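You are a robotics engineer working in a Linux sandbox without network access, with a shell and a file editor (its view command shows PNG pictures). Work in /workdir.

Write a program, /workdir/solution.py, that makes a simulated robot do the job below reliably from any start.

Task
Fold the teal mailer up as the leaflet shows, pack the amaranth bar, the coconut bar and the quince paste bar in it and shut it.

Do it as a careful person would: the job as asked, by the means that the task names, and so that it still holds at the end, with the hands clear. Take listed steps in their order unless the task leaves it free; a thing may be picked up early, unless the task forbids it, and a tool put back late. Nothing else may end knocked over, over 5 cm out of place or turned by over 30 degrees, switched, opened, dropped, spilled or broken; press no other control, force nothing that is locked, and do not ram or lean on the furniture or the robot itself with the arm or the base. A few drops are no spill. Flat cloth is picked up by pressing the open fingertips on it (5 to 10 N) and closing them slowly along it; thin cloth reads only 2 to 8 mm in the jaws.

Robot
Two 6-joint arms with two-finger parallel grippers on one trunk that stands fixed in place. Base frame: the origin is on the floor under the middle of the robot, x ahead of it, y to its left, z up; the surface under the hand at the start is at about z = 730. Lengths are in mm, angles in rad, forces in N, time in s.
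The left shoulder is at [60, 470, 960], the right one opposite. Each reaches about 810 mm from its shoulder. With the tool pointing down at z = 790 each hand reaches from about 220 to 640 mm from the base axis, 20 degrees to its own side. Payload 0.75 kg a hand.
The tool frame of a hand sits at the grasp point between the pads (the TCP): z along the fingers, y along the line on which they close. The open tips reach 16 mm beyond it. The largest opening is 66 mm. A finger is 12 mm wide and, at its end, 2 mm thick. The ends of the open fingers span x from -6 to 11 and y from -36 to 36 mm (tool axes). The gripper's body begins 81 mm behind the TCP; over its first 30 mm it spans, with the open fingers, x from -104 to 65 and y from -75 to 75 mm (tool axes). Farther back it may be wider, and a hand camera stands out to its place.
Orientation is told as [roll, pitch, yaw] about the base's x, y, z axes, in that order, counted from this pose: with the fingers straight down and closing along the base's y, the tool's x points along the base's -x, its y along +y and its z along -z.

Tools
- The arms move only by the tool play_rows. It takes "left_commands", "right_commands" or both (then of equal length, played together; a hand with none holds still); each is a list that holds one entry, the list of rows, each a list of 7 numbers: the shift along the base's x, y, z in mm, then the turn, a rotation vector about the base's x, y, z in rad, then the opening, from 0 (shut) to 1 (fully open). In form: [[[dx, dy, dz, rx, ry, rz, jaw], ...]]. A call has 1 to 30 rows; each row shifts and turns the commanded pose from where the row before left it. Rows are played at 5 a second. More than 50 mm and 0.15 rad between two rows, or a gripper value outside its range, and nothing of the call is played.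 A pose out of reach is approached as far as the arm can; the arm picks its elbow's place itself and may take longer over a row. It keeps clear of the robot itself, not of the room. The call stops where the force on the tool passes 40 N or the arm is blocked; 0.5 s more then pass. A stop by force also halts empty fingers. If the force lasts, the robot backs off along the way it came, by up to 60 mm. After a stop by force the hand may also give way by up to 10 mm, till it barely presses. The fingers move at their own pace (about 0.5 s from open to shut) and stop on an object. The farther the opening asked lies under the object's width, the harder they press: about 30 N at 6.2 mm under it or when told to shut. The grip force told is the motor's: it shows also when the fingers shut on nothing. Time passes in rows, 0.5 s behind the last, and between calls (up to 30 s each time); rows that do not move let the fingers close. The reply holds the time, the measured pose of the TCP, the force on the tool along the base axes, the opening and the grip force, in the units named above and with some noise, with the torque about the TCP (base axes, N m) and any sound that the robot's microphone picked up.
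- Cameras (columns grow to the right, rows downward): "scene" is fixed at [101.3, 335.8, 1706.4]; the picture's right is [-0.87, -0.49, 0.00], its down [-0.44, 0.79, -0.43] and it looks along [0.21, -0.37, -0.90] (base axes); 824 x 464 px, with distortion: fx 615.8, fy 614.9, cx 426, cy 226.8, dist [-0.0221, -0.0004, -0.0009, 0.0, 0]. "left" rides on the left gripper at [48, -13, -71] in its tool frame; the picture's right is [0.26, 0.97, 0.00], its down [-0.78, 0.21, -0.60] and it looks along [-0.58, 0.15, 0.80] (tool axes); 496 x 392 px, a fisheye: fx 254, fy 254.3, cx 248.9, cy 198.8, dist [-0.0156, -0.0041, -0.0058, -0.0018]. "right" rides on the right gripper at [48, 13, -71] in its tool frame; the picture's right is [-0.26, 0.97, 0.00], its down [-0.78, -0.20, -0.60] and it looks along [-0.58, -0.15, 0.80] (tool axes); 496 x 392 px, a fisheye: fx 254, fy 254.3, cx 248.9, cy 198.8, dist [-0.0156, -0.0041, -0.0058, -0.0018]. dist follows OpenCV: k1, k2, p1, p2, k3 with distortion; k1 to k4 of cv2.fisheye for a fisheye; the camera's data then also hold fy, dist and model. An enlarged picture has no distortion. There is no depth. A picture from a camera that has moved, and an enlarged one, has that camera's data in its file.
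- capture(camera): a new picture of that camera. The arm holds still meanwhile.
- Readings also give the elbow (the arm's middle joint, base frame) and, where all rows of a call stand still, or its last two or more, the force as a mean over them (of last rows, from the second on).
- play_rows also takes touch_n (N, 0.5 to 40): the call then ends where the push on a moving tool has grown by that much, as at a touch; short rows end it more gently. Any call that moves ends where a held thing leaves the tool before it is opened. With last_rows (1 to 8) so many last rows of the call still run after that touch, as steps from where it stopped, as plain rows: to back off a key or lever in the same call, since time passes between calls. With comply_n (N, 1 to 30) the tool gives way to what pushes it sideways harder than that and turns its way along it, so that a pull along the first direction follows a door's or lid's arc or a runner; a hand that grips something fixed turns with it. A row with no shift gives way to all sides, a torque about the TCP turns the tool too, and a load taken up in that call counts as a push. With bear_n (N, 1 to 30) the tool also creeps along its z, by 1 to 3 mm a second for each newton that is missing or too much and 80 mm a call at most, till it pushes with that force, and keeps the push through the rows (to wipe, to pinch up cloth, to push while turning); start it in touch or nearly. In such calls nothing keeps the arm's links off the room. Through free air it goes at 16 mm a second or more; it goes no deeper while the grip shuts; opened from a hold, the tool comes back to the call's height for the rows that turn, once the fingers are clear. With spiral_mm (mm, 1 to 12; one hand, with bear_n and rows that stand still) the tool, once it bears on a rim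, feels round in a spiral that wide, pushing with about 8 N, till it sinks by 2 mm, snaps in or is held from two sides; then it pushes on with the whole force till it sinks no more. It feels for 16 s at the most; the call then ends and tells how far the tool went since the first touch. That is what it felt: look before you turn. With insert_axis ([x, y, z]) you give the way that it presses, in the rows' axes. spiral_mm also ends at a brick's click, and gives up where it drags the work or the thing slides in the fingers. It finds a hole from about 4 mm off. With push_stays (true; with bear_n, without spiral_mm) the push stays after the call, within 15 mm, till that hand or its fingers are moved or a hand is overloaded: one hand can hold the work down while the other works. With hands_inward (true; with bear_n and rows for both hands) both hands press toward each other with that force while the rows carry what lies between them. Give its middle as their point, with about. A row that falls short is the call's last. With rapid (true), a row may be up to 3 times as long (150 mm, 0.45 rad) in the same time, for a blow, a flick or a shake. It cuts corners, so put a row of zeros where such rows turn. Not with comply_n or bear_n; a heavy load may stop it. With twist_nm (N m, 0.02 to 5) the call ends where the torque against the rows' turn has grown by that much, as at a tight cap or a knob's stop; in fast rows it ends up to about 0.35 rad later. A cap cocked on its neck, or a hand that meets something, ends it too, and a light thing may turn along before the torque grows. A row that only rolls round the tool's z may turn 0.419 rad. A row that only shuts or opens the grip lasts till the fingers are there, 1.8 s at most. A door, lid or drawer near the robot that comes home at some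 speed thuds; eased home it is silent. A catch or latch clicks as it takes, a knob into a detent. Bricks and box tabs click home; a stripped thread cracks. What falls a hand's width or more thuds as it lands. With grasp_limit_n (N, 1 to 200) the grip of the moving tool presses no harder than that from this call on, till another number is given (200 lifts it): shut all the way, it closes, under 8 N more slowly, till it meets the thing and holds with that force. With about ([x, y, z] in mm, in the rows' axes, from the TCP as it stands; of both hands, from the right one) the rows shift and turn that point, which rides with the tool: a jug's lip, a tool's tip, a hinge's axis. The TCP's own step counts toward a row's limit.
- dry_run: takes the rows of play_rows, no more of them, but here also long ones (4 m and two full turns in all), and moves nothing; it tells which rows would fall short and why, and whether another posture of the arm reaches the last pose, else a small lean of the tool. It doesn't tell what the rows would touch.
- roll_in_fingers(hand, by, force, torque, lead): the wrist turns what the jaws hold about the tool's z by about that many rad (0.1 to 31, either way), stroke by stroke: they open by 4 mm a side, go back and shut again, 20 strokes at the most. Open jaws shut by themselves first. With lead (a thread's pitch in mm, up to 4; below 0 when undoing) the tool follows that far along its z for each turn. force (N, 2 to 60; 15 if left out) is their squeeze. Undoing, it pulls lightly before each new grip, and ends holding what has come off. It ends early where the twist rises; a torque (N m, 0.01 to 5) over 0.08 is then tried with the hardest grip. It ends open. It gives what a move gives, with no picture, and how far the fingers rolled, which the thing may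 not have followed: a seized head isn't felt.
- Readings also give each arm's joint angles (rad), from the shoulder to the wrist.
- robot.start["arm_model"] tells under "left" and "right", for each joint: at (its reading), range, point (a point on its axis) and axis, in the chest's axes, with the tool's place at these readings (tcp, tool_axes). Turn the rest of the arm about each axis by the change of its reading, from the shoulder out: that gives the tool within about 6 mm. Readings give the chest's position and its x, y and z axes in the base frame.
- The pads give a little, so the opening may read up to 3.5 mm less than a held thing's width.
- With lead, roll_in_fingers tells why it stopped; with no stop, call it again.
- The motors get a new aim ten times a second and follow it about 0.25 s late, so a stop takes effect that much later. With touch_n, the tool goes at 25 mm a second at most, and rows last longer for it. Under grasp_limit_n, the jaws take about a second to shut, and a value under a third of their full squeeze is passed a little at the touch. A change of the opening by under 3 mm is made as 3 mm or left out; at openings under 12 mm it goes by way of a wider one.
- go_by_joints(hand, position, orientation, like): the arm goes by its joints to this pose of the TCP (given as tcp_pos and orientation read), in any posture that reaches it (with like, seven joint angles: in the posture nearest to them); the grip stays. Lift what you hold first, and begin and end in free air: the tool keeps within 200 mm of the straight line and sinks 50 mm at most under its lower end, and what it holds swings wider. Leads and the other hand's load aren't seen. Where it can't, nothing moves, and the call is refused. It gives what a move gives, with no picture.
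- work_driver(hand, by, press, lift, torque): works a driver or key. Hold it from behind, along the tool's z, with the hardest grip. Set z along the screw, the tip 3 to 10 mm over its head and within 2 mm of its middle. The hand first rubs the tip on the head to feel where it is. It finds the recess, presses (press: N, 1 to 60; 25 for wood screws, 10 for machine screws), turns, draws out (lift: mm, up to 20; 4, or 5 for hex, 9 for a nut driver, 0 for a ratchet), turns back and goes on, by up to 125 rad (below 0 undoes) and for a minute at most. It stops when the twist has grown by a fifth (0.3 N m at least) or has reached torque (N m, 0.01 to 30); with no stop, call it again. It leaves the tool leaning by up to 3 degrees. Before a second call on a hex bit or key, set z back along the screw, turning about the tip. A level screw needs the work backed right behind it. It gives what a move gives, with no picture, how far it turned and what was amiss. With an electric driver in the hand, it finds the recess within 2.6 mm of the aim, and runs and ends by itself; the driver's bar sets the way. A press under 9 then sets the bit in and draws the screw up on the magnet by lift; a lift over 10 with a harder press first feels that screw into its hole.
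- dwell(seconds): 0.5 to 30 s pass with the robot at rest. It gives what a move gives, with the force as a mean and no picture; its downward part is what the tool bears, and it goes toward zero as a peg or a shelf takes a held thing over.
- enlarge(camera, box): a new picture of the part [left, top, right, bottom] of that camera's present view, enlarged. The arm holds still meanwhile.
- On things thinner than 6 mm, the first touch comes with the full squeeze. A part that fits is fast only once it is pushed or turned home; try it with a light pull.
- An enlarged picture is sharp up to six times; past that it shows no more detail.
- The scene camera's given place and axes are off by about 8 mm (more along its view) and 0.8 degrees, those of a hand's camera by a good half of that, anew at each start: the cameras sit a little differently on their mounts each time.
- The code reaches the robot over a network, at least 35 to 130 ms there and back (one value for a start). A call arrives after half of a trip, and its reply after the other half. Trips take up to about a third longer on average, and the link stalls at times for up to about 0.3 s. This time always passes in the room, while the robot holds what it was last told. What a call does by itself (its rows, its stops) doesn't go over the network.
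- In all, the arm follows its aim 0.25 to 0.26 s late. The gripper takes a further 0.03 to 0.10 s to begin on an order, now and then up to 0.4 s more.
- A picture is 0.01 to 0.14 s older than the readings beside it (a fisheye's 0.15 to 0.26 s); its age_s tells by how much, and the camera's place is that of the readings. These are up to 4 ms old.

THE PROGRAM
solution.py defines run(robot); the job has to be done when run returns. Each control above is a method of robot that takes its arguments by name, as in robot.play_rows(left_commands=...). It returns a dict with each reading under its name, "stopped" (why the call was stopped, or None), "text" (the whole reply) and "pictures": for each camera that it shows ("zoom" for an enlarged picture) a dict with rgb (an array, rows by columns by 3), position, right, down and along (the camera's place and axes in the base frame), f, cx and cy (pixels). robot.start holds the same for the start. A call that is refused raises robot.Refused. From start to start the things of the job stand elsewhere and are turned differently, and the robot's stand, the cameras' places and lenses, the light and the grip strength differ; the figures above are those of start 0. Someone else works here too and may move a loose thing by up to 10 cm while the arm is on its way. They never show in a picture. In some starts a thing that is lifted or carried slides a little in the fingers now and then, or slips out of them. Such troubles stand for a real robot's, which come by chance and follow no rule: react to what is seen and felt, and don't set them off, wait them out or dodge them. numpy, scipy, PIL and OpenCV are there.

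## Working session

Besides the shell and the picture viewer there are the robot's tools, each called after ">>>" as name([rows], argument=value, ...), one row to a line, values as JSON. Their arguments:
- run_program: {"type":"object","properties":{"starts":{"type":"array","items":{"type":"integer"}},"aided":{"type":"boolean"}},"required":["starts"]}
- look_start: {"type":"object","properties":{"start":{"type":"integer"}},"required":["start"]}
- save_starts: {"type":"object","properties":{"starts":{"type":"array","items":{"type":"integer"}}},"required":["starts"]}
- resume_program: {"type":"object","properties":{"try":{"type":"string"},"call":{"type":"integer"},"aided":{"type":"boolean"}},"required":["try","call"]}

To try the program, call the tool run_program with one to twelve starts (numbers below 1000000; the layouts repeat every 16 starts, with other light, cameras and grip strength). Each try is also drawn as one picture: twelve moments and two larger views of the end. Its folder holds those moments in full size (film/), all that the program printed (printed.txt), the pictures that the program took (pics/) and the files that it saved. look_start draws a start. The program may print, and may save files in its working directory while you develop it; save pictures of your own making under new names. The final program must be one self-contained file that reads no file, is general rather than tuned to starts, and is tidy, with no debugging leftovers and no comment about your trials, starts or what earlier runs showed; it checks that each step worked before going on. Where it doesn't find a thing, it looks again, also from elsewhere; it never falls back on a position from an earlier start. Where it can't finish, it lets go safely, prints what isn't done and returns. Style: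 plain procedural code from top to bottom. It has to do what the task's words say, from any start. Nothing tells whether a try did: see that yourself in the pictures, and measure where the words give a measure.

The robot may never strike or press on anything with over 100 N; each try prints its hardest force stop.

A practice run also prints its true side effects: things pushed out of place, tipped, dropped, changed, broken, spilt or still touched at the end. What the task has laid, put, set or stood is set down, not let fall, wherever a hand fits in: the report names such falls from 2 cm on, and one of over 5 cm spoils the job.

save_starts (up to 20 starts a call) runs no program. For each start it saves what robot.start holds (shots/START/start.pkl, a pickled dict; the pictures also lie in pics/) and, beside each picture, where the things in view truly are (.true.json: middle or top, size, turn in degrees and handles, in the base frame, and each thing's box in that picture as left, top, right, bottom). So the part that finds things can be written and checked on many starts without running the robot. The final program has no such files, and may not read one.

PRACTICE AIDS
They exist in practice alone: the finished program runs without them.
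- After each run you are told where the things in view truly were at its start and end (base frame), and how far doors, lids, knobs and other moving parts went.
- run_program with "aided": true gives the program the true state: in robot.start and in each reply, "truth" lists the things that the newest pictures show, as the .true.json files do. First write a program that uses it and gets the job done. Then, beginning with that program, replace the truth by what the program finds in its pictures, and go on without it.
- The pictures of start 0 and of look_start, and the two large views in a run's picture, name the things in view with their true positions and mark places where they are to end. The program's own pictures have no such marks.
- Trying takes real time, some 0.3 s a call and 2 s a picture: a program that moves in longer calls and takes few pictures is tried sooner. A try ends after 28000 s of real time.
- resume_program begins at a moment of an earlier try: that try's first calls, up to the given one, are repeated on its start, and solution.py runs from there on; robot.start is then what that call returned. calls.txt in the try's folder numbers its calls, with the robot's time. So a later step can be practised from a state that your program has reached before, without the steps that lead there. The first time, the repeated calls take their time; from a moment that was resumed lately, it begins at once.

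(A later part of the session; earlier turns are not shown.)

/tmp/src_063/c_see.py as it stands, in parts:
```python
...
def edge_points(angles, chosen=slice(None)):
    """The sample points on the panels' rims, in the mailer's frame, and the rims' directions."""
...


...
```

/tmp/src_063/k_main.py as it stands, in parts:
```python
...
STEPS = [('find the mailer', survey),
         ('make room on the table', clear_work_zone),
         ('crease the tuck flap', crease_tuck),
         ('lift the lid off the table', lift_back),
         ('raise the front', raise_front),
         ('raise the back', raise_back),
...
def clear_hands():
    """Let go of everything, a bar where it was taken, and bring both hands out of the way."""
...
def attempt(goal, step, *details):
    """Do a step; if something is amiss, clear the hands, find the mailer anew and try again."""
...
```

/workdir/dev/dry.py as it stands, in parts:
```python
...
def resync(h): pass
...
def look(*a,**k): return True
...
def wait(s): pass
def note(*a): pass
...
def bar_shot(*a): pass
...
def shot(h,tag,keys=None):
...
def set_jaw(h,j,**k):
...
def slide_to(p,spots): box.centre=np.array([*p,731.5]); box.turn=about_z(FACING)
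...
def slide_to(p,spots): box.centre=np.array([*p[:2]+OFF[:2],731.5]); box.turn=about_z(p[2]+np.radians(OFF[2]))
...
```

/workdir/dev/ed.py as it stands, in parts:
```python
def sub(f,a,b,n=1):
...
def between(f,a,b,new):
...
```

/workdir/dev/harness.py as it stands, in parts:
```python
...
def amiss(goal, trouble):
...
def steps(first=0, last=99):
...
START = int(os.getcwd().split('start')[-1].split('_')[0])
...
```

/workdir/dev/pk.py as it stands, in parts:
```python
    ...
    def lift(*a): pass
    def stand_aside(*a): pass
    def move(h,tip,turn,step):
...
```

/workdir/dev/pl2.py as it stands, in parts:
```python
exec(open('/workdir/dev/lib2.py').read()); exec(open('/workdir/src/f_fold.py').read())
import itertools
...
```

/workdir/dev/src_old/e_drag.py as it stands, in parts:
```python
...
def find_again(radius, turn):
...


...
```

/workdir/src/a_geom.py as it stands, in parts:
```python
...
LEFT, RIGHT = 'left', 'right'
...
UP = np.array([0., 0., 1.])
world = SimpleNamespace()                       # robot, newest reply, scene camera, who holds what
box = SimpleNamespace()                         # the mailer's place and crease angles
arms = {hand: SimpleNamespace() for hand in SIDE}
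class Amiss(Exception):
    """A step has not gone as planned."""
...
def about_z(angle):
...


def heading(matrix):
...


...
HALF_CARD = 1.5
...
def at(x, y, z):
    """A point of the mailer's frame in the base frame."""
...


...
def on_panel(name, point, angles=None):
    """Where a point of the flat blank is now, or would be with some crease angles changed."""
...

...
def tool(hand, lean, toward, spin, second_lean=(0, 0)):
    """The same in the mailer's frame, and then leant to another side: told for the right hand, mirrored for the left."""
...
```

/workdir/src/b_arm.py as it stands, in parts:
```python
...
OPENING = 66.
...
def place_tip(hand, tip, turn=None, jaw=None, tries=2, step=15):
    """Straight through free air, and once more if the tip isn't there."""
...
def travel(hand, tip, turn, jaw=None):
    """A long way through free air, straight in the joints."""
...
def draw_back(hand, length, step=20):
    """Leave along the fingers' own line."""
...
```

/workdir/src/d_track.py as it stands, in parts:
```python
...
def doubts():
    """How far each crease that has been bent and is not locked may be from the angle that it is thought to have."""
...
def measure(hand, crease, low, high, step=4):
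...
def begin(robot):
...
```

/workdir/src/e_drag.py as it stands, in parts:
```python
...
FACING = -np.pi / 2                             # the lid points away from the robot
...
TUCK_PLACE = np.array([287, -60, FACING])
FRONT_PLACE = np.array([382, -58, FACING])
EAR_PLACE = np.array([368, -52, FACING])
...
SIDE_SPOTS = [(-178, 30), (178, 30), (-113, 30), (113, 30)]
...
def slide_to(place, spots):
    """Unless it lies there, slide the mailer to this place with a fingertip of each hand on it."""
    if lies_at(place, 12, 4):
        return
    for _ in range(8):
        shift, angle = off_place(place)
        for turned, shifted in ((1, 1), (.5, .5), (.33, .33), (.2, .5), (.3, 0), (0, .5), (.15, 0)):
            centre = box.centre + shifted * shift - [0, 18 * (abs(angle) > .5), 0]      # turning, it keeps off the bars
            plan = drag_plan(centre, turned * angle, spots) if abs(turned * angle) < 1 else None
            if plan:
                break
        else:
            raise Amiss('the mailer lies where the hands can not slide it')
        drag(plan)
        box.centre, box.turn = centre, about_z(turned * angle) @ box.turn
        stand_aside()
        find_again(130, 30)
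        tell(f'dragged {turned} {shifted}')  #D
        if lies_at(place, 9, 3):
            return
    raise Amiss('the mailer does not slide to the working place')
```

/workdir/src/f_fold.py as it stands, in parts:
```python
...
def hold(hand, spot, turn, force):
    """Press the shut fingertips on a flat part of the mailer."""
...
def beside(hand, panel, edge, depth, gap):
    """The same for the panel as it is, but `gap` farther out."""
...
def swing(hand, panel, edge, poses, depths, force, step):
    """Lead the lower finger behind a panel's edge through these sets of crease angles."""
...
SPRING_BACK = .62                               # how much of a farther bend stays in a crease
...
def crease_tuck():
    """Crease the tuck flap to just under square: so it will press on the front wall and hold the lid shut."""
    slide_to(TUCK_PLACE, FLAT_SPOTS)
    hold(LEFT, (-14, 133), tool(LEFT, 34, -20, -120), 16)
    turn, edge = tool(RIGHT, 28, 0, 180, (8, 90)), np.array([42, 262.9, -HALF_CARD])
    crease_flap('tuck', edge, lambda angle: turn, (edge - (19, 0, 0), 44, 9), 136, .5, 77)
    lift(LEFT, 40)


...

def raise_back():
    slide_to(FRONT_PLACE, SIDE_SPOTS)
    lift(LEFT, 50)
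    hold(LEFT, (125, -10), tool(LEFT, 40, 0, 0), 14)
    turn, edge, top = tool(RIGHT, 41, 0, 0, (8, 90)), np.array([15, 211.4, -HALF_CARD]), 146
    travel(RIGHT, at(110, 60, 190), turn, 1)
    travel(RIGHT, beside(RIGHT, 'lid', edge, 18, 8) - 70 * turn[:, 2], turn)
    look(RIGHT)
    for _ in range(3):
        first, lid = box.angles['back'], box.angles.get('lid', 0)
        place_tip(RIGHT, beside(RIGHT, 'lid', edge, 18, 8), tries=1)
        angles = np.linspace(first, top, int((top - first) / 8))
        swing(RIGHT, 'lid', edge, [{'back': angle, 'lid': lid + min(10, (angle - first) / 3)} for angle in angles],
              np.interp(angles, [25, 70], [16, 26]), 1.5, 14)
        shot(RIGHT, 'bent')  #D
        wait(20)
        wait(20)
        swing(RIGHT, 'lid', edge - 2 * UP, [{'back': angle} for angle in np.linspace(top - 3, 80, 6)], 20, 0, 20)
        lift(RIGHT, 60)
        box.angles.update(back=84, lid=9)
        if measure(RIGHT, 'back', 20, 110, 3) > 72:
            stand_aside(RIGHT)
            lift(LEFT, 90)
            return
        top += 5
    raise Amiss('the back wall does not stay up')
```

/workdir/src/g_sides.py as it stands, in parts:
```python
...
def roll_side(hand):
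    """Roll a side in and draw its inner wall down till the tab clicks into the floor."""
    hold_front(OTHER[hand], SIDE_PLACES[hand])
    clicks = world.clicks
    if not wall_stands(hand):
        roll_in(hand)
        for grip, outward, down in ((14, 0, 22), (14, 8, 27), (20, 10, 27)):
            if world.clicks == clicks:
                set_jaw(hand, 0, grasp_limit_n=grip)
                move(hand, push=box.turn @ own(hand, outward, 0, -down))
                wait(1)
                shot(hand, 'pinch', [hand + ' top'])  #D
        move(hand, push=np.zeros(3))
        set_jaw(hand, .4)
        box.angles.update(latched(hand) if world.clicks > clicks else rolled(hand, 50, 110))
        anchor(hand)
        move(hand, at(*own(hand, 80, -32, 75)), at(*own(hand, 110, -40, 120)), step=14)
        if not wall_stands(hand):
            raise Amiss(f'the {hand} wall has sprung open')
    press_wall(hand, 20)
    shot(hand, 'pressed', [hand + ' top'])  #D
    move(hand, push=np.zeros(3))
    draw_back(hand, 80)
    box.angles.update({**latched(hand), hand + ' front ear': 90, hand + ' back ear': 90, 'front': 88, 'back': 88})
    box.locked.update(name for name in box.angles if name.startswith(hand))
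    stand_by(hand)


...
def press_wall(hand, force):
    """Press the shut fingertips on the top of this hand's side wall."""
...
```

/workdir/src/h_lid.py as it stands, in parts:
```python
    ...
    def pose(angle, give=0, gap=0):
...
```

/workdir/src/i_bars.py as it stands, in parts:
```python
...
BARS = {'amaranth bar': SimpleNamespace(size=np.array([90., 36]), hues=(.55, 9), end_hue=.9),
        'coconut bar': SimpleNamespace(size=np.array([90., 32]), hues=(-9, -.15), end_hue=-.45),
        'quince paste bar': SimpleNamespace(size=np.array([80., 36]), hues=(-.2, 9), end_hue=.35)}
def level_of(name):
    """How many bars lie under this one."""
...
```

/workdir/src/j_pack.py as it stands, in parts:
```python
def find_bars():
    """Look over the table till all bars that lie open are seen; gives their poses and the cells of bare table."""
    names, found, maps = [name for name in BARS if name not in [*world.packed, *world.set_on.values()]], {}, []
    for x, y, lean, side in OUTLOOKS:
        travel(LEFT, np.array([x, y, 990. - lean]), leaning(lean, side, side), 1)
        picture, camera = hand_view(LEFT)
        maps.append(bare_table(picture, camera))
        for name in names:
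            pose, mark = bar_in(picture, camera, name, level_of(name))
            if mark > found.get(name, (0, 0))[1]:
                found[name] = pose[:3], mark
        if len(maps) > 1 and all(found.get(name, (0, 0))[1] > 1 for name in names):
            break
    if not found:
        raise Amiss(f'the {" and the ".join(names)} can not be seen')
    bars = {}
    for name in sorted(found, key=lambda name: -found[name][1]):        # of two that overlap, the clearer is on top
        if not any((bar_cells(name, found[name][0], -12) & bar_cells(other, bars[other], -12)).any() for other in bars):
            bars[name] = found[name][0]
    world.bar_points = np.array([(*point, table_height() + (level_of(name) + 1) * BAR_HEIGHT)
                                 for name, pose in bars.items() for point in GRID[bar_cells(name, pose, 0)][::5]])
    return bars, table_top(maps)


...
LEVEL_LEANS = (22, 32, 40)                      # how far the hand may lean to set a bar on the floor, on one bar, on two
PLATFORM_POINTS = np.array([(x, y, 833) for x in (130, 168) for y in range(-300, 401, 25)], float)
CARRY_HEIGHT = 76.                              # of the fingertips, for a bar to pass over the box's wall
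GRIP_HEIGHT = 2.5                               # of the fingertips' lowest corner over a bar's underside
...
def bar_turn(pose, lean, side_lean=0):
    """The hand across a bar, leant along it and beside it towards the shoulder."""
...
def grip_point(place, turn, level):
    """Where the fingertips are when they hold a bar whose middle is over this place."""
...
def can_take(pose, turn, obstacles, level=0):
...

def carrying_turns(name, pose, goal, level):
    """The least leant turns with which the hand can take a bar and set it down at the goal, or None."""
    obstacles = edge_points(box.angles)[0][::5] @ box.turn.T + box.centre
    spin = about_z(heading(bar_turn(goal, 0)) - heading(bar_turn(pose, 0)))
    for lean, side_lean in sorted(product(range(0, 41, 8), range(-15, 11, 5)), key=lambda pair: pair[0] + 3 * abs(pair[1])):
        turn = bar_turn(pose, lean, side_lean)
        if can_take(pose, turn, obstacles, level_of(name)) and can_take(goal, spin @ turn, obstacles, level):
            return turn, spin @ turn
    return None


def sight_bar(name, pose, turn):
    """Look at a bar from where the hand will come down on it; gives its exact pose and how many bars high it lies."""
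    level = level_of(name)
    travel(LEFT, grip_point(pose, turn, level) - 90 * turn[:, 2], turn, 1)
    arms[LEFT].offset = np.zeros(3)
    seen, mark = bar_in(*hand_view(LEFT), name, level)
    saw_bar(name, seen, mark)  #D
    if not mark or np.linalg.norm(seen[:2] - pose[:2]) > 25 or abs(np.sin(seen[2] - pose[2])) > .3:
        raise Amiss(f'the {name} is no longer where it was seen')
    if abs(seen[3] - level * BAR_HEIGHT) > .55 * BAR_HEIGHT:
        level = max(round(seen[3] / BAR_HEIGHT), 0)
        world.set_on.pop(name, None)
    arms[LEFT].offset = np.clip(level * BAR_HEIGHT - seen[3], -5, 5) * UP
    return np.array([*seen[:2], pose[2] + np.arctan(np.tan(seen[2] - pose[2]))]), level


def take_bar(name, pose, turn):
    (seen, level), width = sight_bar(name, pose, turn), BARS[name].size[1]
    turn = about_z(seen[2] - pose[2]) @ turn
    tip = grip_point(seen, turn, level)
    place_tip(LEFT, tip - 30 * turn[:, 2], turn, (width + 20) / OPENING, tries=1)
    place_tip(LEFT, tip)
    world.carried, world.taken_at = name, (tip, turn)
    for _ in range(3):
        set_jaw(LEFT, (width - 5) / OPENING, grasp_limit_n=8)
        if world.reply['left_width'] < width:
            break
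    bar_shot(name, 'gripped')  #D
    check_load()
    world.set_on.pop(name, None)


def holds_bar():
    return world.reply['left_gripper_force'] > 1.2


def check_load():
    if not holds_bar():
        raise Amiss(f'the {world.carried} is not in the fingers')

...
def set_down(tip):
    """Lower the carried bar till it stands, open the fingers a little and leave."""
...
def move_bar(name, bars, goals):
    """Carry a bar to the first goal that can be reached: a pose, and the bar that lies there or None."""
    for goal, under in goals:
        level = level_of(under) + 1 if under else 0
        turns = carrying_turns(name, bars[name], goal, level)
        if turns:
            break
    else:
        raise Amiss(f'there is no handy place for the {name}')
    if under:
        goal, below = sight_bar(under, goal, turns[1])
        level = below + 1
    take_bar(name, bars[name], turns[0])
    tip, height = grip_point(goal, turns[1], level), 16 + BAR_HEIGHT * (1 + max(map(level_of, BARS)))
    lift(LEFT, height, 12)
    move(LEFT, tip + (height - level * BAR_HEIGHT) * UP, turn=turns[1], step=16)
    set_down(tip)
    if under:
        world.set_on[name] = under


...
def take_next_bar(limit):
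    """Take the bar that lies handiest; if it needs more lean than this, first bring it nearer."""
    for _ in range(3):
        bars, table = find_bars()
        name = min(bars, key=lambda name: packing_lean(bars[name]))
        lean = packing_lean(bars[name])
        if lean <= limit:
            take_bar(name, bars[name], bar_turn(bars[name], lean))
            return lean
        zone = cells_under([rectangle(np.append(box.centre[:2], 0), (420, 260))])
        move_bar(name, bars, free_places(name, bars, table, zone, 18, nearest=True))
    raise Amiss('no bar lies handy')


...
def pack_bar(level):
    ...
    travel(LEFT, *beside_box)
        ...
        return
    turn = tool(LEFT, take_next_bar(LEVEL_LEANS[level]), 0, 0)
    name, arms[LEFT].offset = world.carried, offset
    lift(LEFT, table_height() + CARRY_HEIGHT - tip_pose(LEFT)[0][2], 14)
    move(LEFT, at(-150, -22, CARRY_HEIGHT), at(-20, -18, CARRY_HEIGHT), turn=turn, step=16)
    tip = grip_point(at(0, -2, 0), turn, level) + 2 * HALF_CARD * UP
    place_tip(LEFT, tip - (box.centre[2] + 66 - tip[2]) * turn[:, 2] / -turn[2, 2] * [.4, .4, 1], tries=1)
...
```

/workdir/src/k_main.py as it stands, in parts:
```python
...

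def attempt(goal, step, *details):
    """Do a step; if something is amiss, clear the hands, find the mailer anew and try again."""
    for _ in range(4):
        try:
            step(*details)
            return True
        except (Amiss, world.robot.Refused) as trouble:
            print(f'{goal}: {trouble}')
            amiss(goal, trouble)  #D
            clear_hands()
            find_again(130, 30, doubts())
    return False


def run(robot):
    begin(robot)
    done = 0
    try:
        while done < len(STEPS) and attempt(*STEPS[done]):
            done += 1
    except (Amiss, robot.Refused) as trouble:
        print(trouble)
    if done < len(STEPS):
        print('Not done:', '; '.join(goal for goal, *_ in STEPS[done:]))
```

```bash
cd /workdir; cat > /tmp/e3.py <<'EOF'
exec(open('/workdir/dev/ed.py').read())
between('f_fold.py','def raise_back():',None,'''def bend_back(turn, jaw, top, seconds):
    """Get the right hand behind the lid's end, lead it over till the back wall is at this angle, and let it return."""
    edge, first, lid = np.array([15, 211.4, -HALF_CARD]), box.angles['back'], box.angles.get('lid', 0)
    move(RIGHT, turn=turn, jaw=jaw)
    place_tip(RIGHT, beside(RIGHT, 'lid', edge, 18, 14) - 60 * turn[:, 2], tries=1)
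    place_tip(RIGHT, beside(RIGHT, 'lid', edge, 18, 14 - 6 * jaw), tries=1)
    angles = np.linspace(first, top, int((top - first) / 8))
    swing(RIGHT, 'lid', edge, [{'back': angle, 'lid': lid + min(10, (angle - first) / 3)} for angle in angles],
          np.interp(angles, [60, 110], [17, 26]), 1.5, 14)
    shot(RIGHT, 'bent')  #D
    for _ in range(2):
        wait(seconds / 2)
    rest = SPRING_BACK * (top - 14)
    swing(RIGHT, 'lid', edge - 2 * UP, [{'back': angle} for angle in np.linspace(top - 3, rest + 3, 6)], 18, 0, 20)
    lift(RIGHT, 60)
    box.angles['back'] = rest
    return measure(RIGHT, 'back', 20, 110, 3)


def raise_back():
    """Only a single finger gets behind the low lid; higher up, the tuck flap would jam between open fingers."""
    slide_to(FRONT_PLACE, SIDE_SPOTS)
    lift(LEFT, 50)
    hold(LEFT, (125, -10), tool(LEFT, 40, 0, 0), 14)
    turn = tool(RIGHT, 41, 0, 0, (8, 90))
    travel(RIGHT, at(110, 60, 190), turn, 1)
    travel(RIGHT, on_panel('lid', (15, 211, 0)) + box.turn @ [0, -25, -10] - 70 * turn[:, 2], turn)
    look(RIGHT)
    if box.angles['back'] < 42:
        bend_back(turn, 1, 92, 6)
    for top in (146, 151, 156):
        if bend_back(tool(RIGHT, 45, 0, 0, (8, 90)), 0, top, 40) > 72:
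            stand_aside(RIGHT)
            lift(LEFT, 90)
            return
    raise Amiss('the back wall does not stay up')
''')
sub('f_fold.py','136, .5, 77','138, .5, 74')
sub('e_drag.py','np.array([382, -58, FACING])','np.array([386, -58, FACING])')
sub('e_drag.py','''        for turned, shifted in ((1, 1),''','''        for turned, shifted in ((1, 1.06),''')
sub('g_sides.py','''    press_wall(hand, 20)
    shot(hand, 'pressed', [hand + ' top'])  #D
    move(hand, push=np.zeros(3))
    draw_back(hand, 80)
''','''    if world.clicks == clicks:
        press_wall(hand, 20)
        shot(hand, 'pressed', [hand + ' top'])  #D
        move(hand, push=np.zeros(3))
        draw_back(hand, 80)
''')
between('j_pack.py','def carrying_turns(','def sight_bar','''def carrying_turns(name, pose, goal, level):
    """The least leant turns with which the hand can take a bar and set it down at the goal, or None.

    A far bar is taken askew; it lines up with the fingers as they shut."""
    obstacles = edge_points(box.angles)[0][::5] @ box.turn.T + box.centre
    for lean, side_lean, skew in GRIPS:
        askew = pose + (0, 0, np.radians(skew))
        turn = bar_turn(askew, lean, side_lean)
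        if can_take(pose, turn, obstacles, level_of(name)):
            turned = about_z(heading(bar_turn(goal, 0)) - heading(bar_turn(askew, 0))) @ turn
            if can_take(goal, turned, obstacles, level):
                return turn, turned
    return None


''')
sub('j_pack.py','''CARRY_HEIGHT =''','''# Ways to take a bar, the plainest first: the hand's lean along it, its lean beside it, and how far it is askew.
GRIPS = sorted(product(range(0, 41, 8), range(-15, 11, 5), (0, 12, -12, 24, -24)), key=lambda grip: np.abs(grip) @ (1, 3, 2.5))
CARRY_HEIGHT =''')
between('j_pack.py','def take_bar(','def holds_bar','''def take_bar(name, pose, turn):
    """Grip a bar by its long sides, on a stack well above the bar under it; gives how many bar heights higher that is."""
    (seen, level), width = sight_bar(name, pose, turn), BARS[name].size[1]
    turn, higher = about_z(seen[2] - pose[2]) @ turn, .28 if level else 0
    tip = grip_point(seen, turn, level + higher)
    place_tip(LEFT, tip - 30 * turn[:, 2], turn, (width + 26) / OPENING, tries=1)
    place_tip(LEFT, tip)
    world.carried, world.taken_at = name, (tip, turn)
    squeeze(width)
    bar_shot(name, 'gripped')  #D
    check_load()
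    world.set_on.pop(name, None)
    return higher


def squeeze(width):
    for _ in range(3):
        set_jaw(LEFT, (width - 5) / OPENING, grasp_limit_n=8)
        if world.reply['left_width'] < width:
            break


''')
sub('j_pack.py','''    take_bar(name, bars[name], turns[0])
    tip, height = grip_point(goal, turns[1], level), 16''','''    higher = take_bar(name, bars[name], turns[0])
    tip, height = grip_point(goal, turns[1], level + higher), 16''')
sub('j_pack.py','''    """Take the bar that lies handiest; if it needs more lean than this, first bring it nearer."""''','''    """Take the bar that lies handiest; if it needs more lean than this, first bring it nearer.

    Gives the hand's lean and how much higher than usual it grips."""''')
sub('j_pack.py','''            take_bar(name, bars[name], bar_turn(bars[name], lean))
            return lean
''','''            return lean, take_bar(name, bars[name], bar_turn(bars[name], lean))
''')
sub('j_pack.py','''    turn = tool(LEFT, take_next_bar(LEVEL_LEANS[level]), 0, 0)
    name, arms[LEFT].offset = world.carried, offset
''','''    lean, higher = take_next_bar(LEVEL_LEANS[level])
    name, turn, arms[LEFT].offset = world.carried, tool(LEFT, lean, 0, 0), offset
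''')
sub('j_pack.py','grip_point(at(0, -2, 0), turn, level) +','grip_point(at(0, -2, 0), turn, level + higher) +')
sub('j_pack.py','CARRY_HEIGHT = 76. ','CARRY_HEIGHT = 79. ')
sub('j_pack.py','''    if not found:
        raise''','''    if not found:
        world.set_on.clear()
        raise''')
between('k_main.py','def attempt(',None,'''def attempt(goal, step, *details):
    """Do a step; if something is amiss, clear the hands, find the mailer anew and try again."""
    for again in range(5):
        try:
            if again:
                clear_hands()
                find_again(130, 30, doubts())
            step(*details)
            return True
        except (Amiss, world.robot.Refused) as trouble:
            print(f'{goal}: {trouble}')
            amiss(goal, trouble)  #D
    return False


def run(robot):
    begin(robot)
    for done, step in enumerate(STEPS):
        if not attempt(*step):
            attempt('let go', clear_hands)
            print('Not done:', '; '.join(goal for goal, *_ in STEPS[done:]))
            return
''')
EOF
python3 /tmp/e3.py
cat > dev/g1.py <<'EOF'
MAXAMISS = 2
V = {60: (8, 5), 28: (5, 36), 44: (4, 36), 76: (6, 36), 92: (200, 6), 108: (5, 10), 124: (200, 8)}
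def griptest():
    limit, sq = V[START]; note('VARIANT', limit, sq); name = 'quince paste bar'
    def sq_(width):
        for i in range(3):
            t = world.reply['clock']
            try: set_jaw(LEFT, (width - sq) / OPENING, grasp_limit_n=limit)
            except Amiss: resync(LEFT); resync(RIGHT)
            note('   close', i, 'w', world.reply['left_width'], 'g', world.reply['left_gripper_force'], 'dt %.1f' % (world.reply['clock'] - t))
    globals()['squeeze'] = sq_
    for k in range(3):
        bars, table = find_bars(); turn = bar_turn(bars[name], 16)
        try:
            take_bar(name, bars[name], turn); lift(LEFT, 25, 12); wait(3); bar_shot(name, 'up'); set_down(world.taken_at[0])
        except Amiss as e: note('AMISS', e); clear_hands()
    note(TRUTH[name]); stand_aside()
def body(robot):
    begin(robot)
    if START in V: steps(0, 0); return griptest()
    steps(0, 6)
EOF
sh dev/mk.sh g1; sed -i 's/world.carried=name; world.set_on.pop(name,None); line+=\(.*\)$/world.carried=name; world.set_on.pop(name,None); line+=\1; return 0/' dev/pk.py; python3 dev/pk.py | sed -n '3p;9,11p;15,16p'; S=17 python3 dev/dry.py 5 | cut -c1-170
```

```text
2  a(0)>536,176,90 c(0)>472,176,90 [] | a(14) c(14) q(19)>597,148,132 q(14) 0.6s
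8  q(26)>521,178,86 a(16)>592,175,90 c(0)>428,184,-180 [] | a(14) c(14) q(14) 0.6s
9  a(24)>540,126,88 c(0)>540,126,88 ['c/a'] | c(20) a(20) q(40)>606,115,150 q(20) 0.5s
10  a(8)>521,148,180 c(0)>521,148,180 ['c/a'] | c(14) a(14) q(40)>618,139,165 q(20) 0.5s
14  a(16)>598,139,160 c(19)>599,138,163 ['a/q', 'c/a'] | c(14) a(14) q(14) 0.3s
15  [] | a(14) q(14) c(13)>291,219,91 c(14) 0.5s
!! 5 raise the back [10 -8  4] a place is out of the right arm's reach ['raise_back:1182', 'bend_back:1158']
5 l L1175 lift>move body (65, 'rail/tuck') fing (56, 'floor') hand 41 low 99 plat 99 q2 1.00 q5 0.90 q46 1.8
5 l L1176 hold>travel body (73, 'housing/tuck') fing (62, 'left front ear') hand 45 low 99 plat 90 q2 0.94 q5 0.54 q46 2.0
5 l L1176 hold>place_tip>move body (44, 'cube/left inner') fing (4, 'left outer') hand 80 low 38 plat 91 q2 0.72 q5 0.47 q46 2.2
5 l L1176 hold>touch_down body (36, 'cube/left inner') fing (0, 'left outer') hand 75 low 34 plat 94 q2 0.74 q5 0.46 q46 2.2
5 r L1178 travel body (99, '') fing (32, 'front') hand 80 low 99 plat 60 q2 0.46 q5 0.68 q46 1.5
5 r L1179 travel body (85, 'rail/tuck') fing (12, 'tuck') hand 99 low 99 plat 99 q2 1.09 q5 1.04 q46 1.5
5 r L1182 bend_back>move body (85, 'rail/tuck') fing (20, 'tuck') hand 99 low 99 plat 99 q2 1.09 q5 1.10 q46 1.4
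5 r L1182 bend_back>place_tip>move body (12, 'rail/tuck') fing (9, 'tuck') hand 99 low 86 plat 99 q2 1.16 q5 1.01 q46 1.4
5 r L1182 bend_back>swing body (12, 'rail/tuck') fing (-9, 'tuck') hand 99 low 87 plat 99 q2 1.11 q5 0.76 q46 1.5
5 r L1182 bend_back>lift>move body (61, 'rail/tuck') fing (23, 'tuck') hand 99 low 99 plat 99 q2 0.82 q5 0.98 q46 1.4
5 r L1184 bend_back>move body (62, 'cube/tuck') fing (9, 'tuck') hand 99 low 99 plat 99 q2 0.75 q5 1.02 q46 1.4
5 r L1184 bend_back>place_tip>move body (20, 'rail/tuck') fing (0, 'tuck') hand 99 low 99 plat 99 q2 1.07 q5 1.04 q46 1.4
5 r L1184 bend_back>swing body (19, 'rail/tuck') fing (-12, 'tuck') hand 99 low 89 plat 56 q2 1.00 q5 0.59 q46 2.0
5 r L1184 bend_back>lift>move body (50, 'rail/tuck') fing (40, 'tuck') hand 99 low 99 plat 99 q2 0.61 q5 0.89 q46 1.5
5 r L1185 stand_aside body (85, 'cube/tuck') fing (31, 'tuck') hand 99 low 99 plat 99 q2 0.51 q5 0.99 q46 1.2
5 l L1186 lift>move body (37, 'rail/left wing') fing (18, 'left outer') hand 99 low 52 plat 95 q2 0.70 q5 0.46 q46 2.1
```

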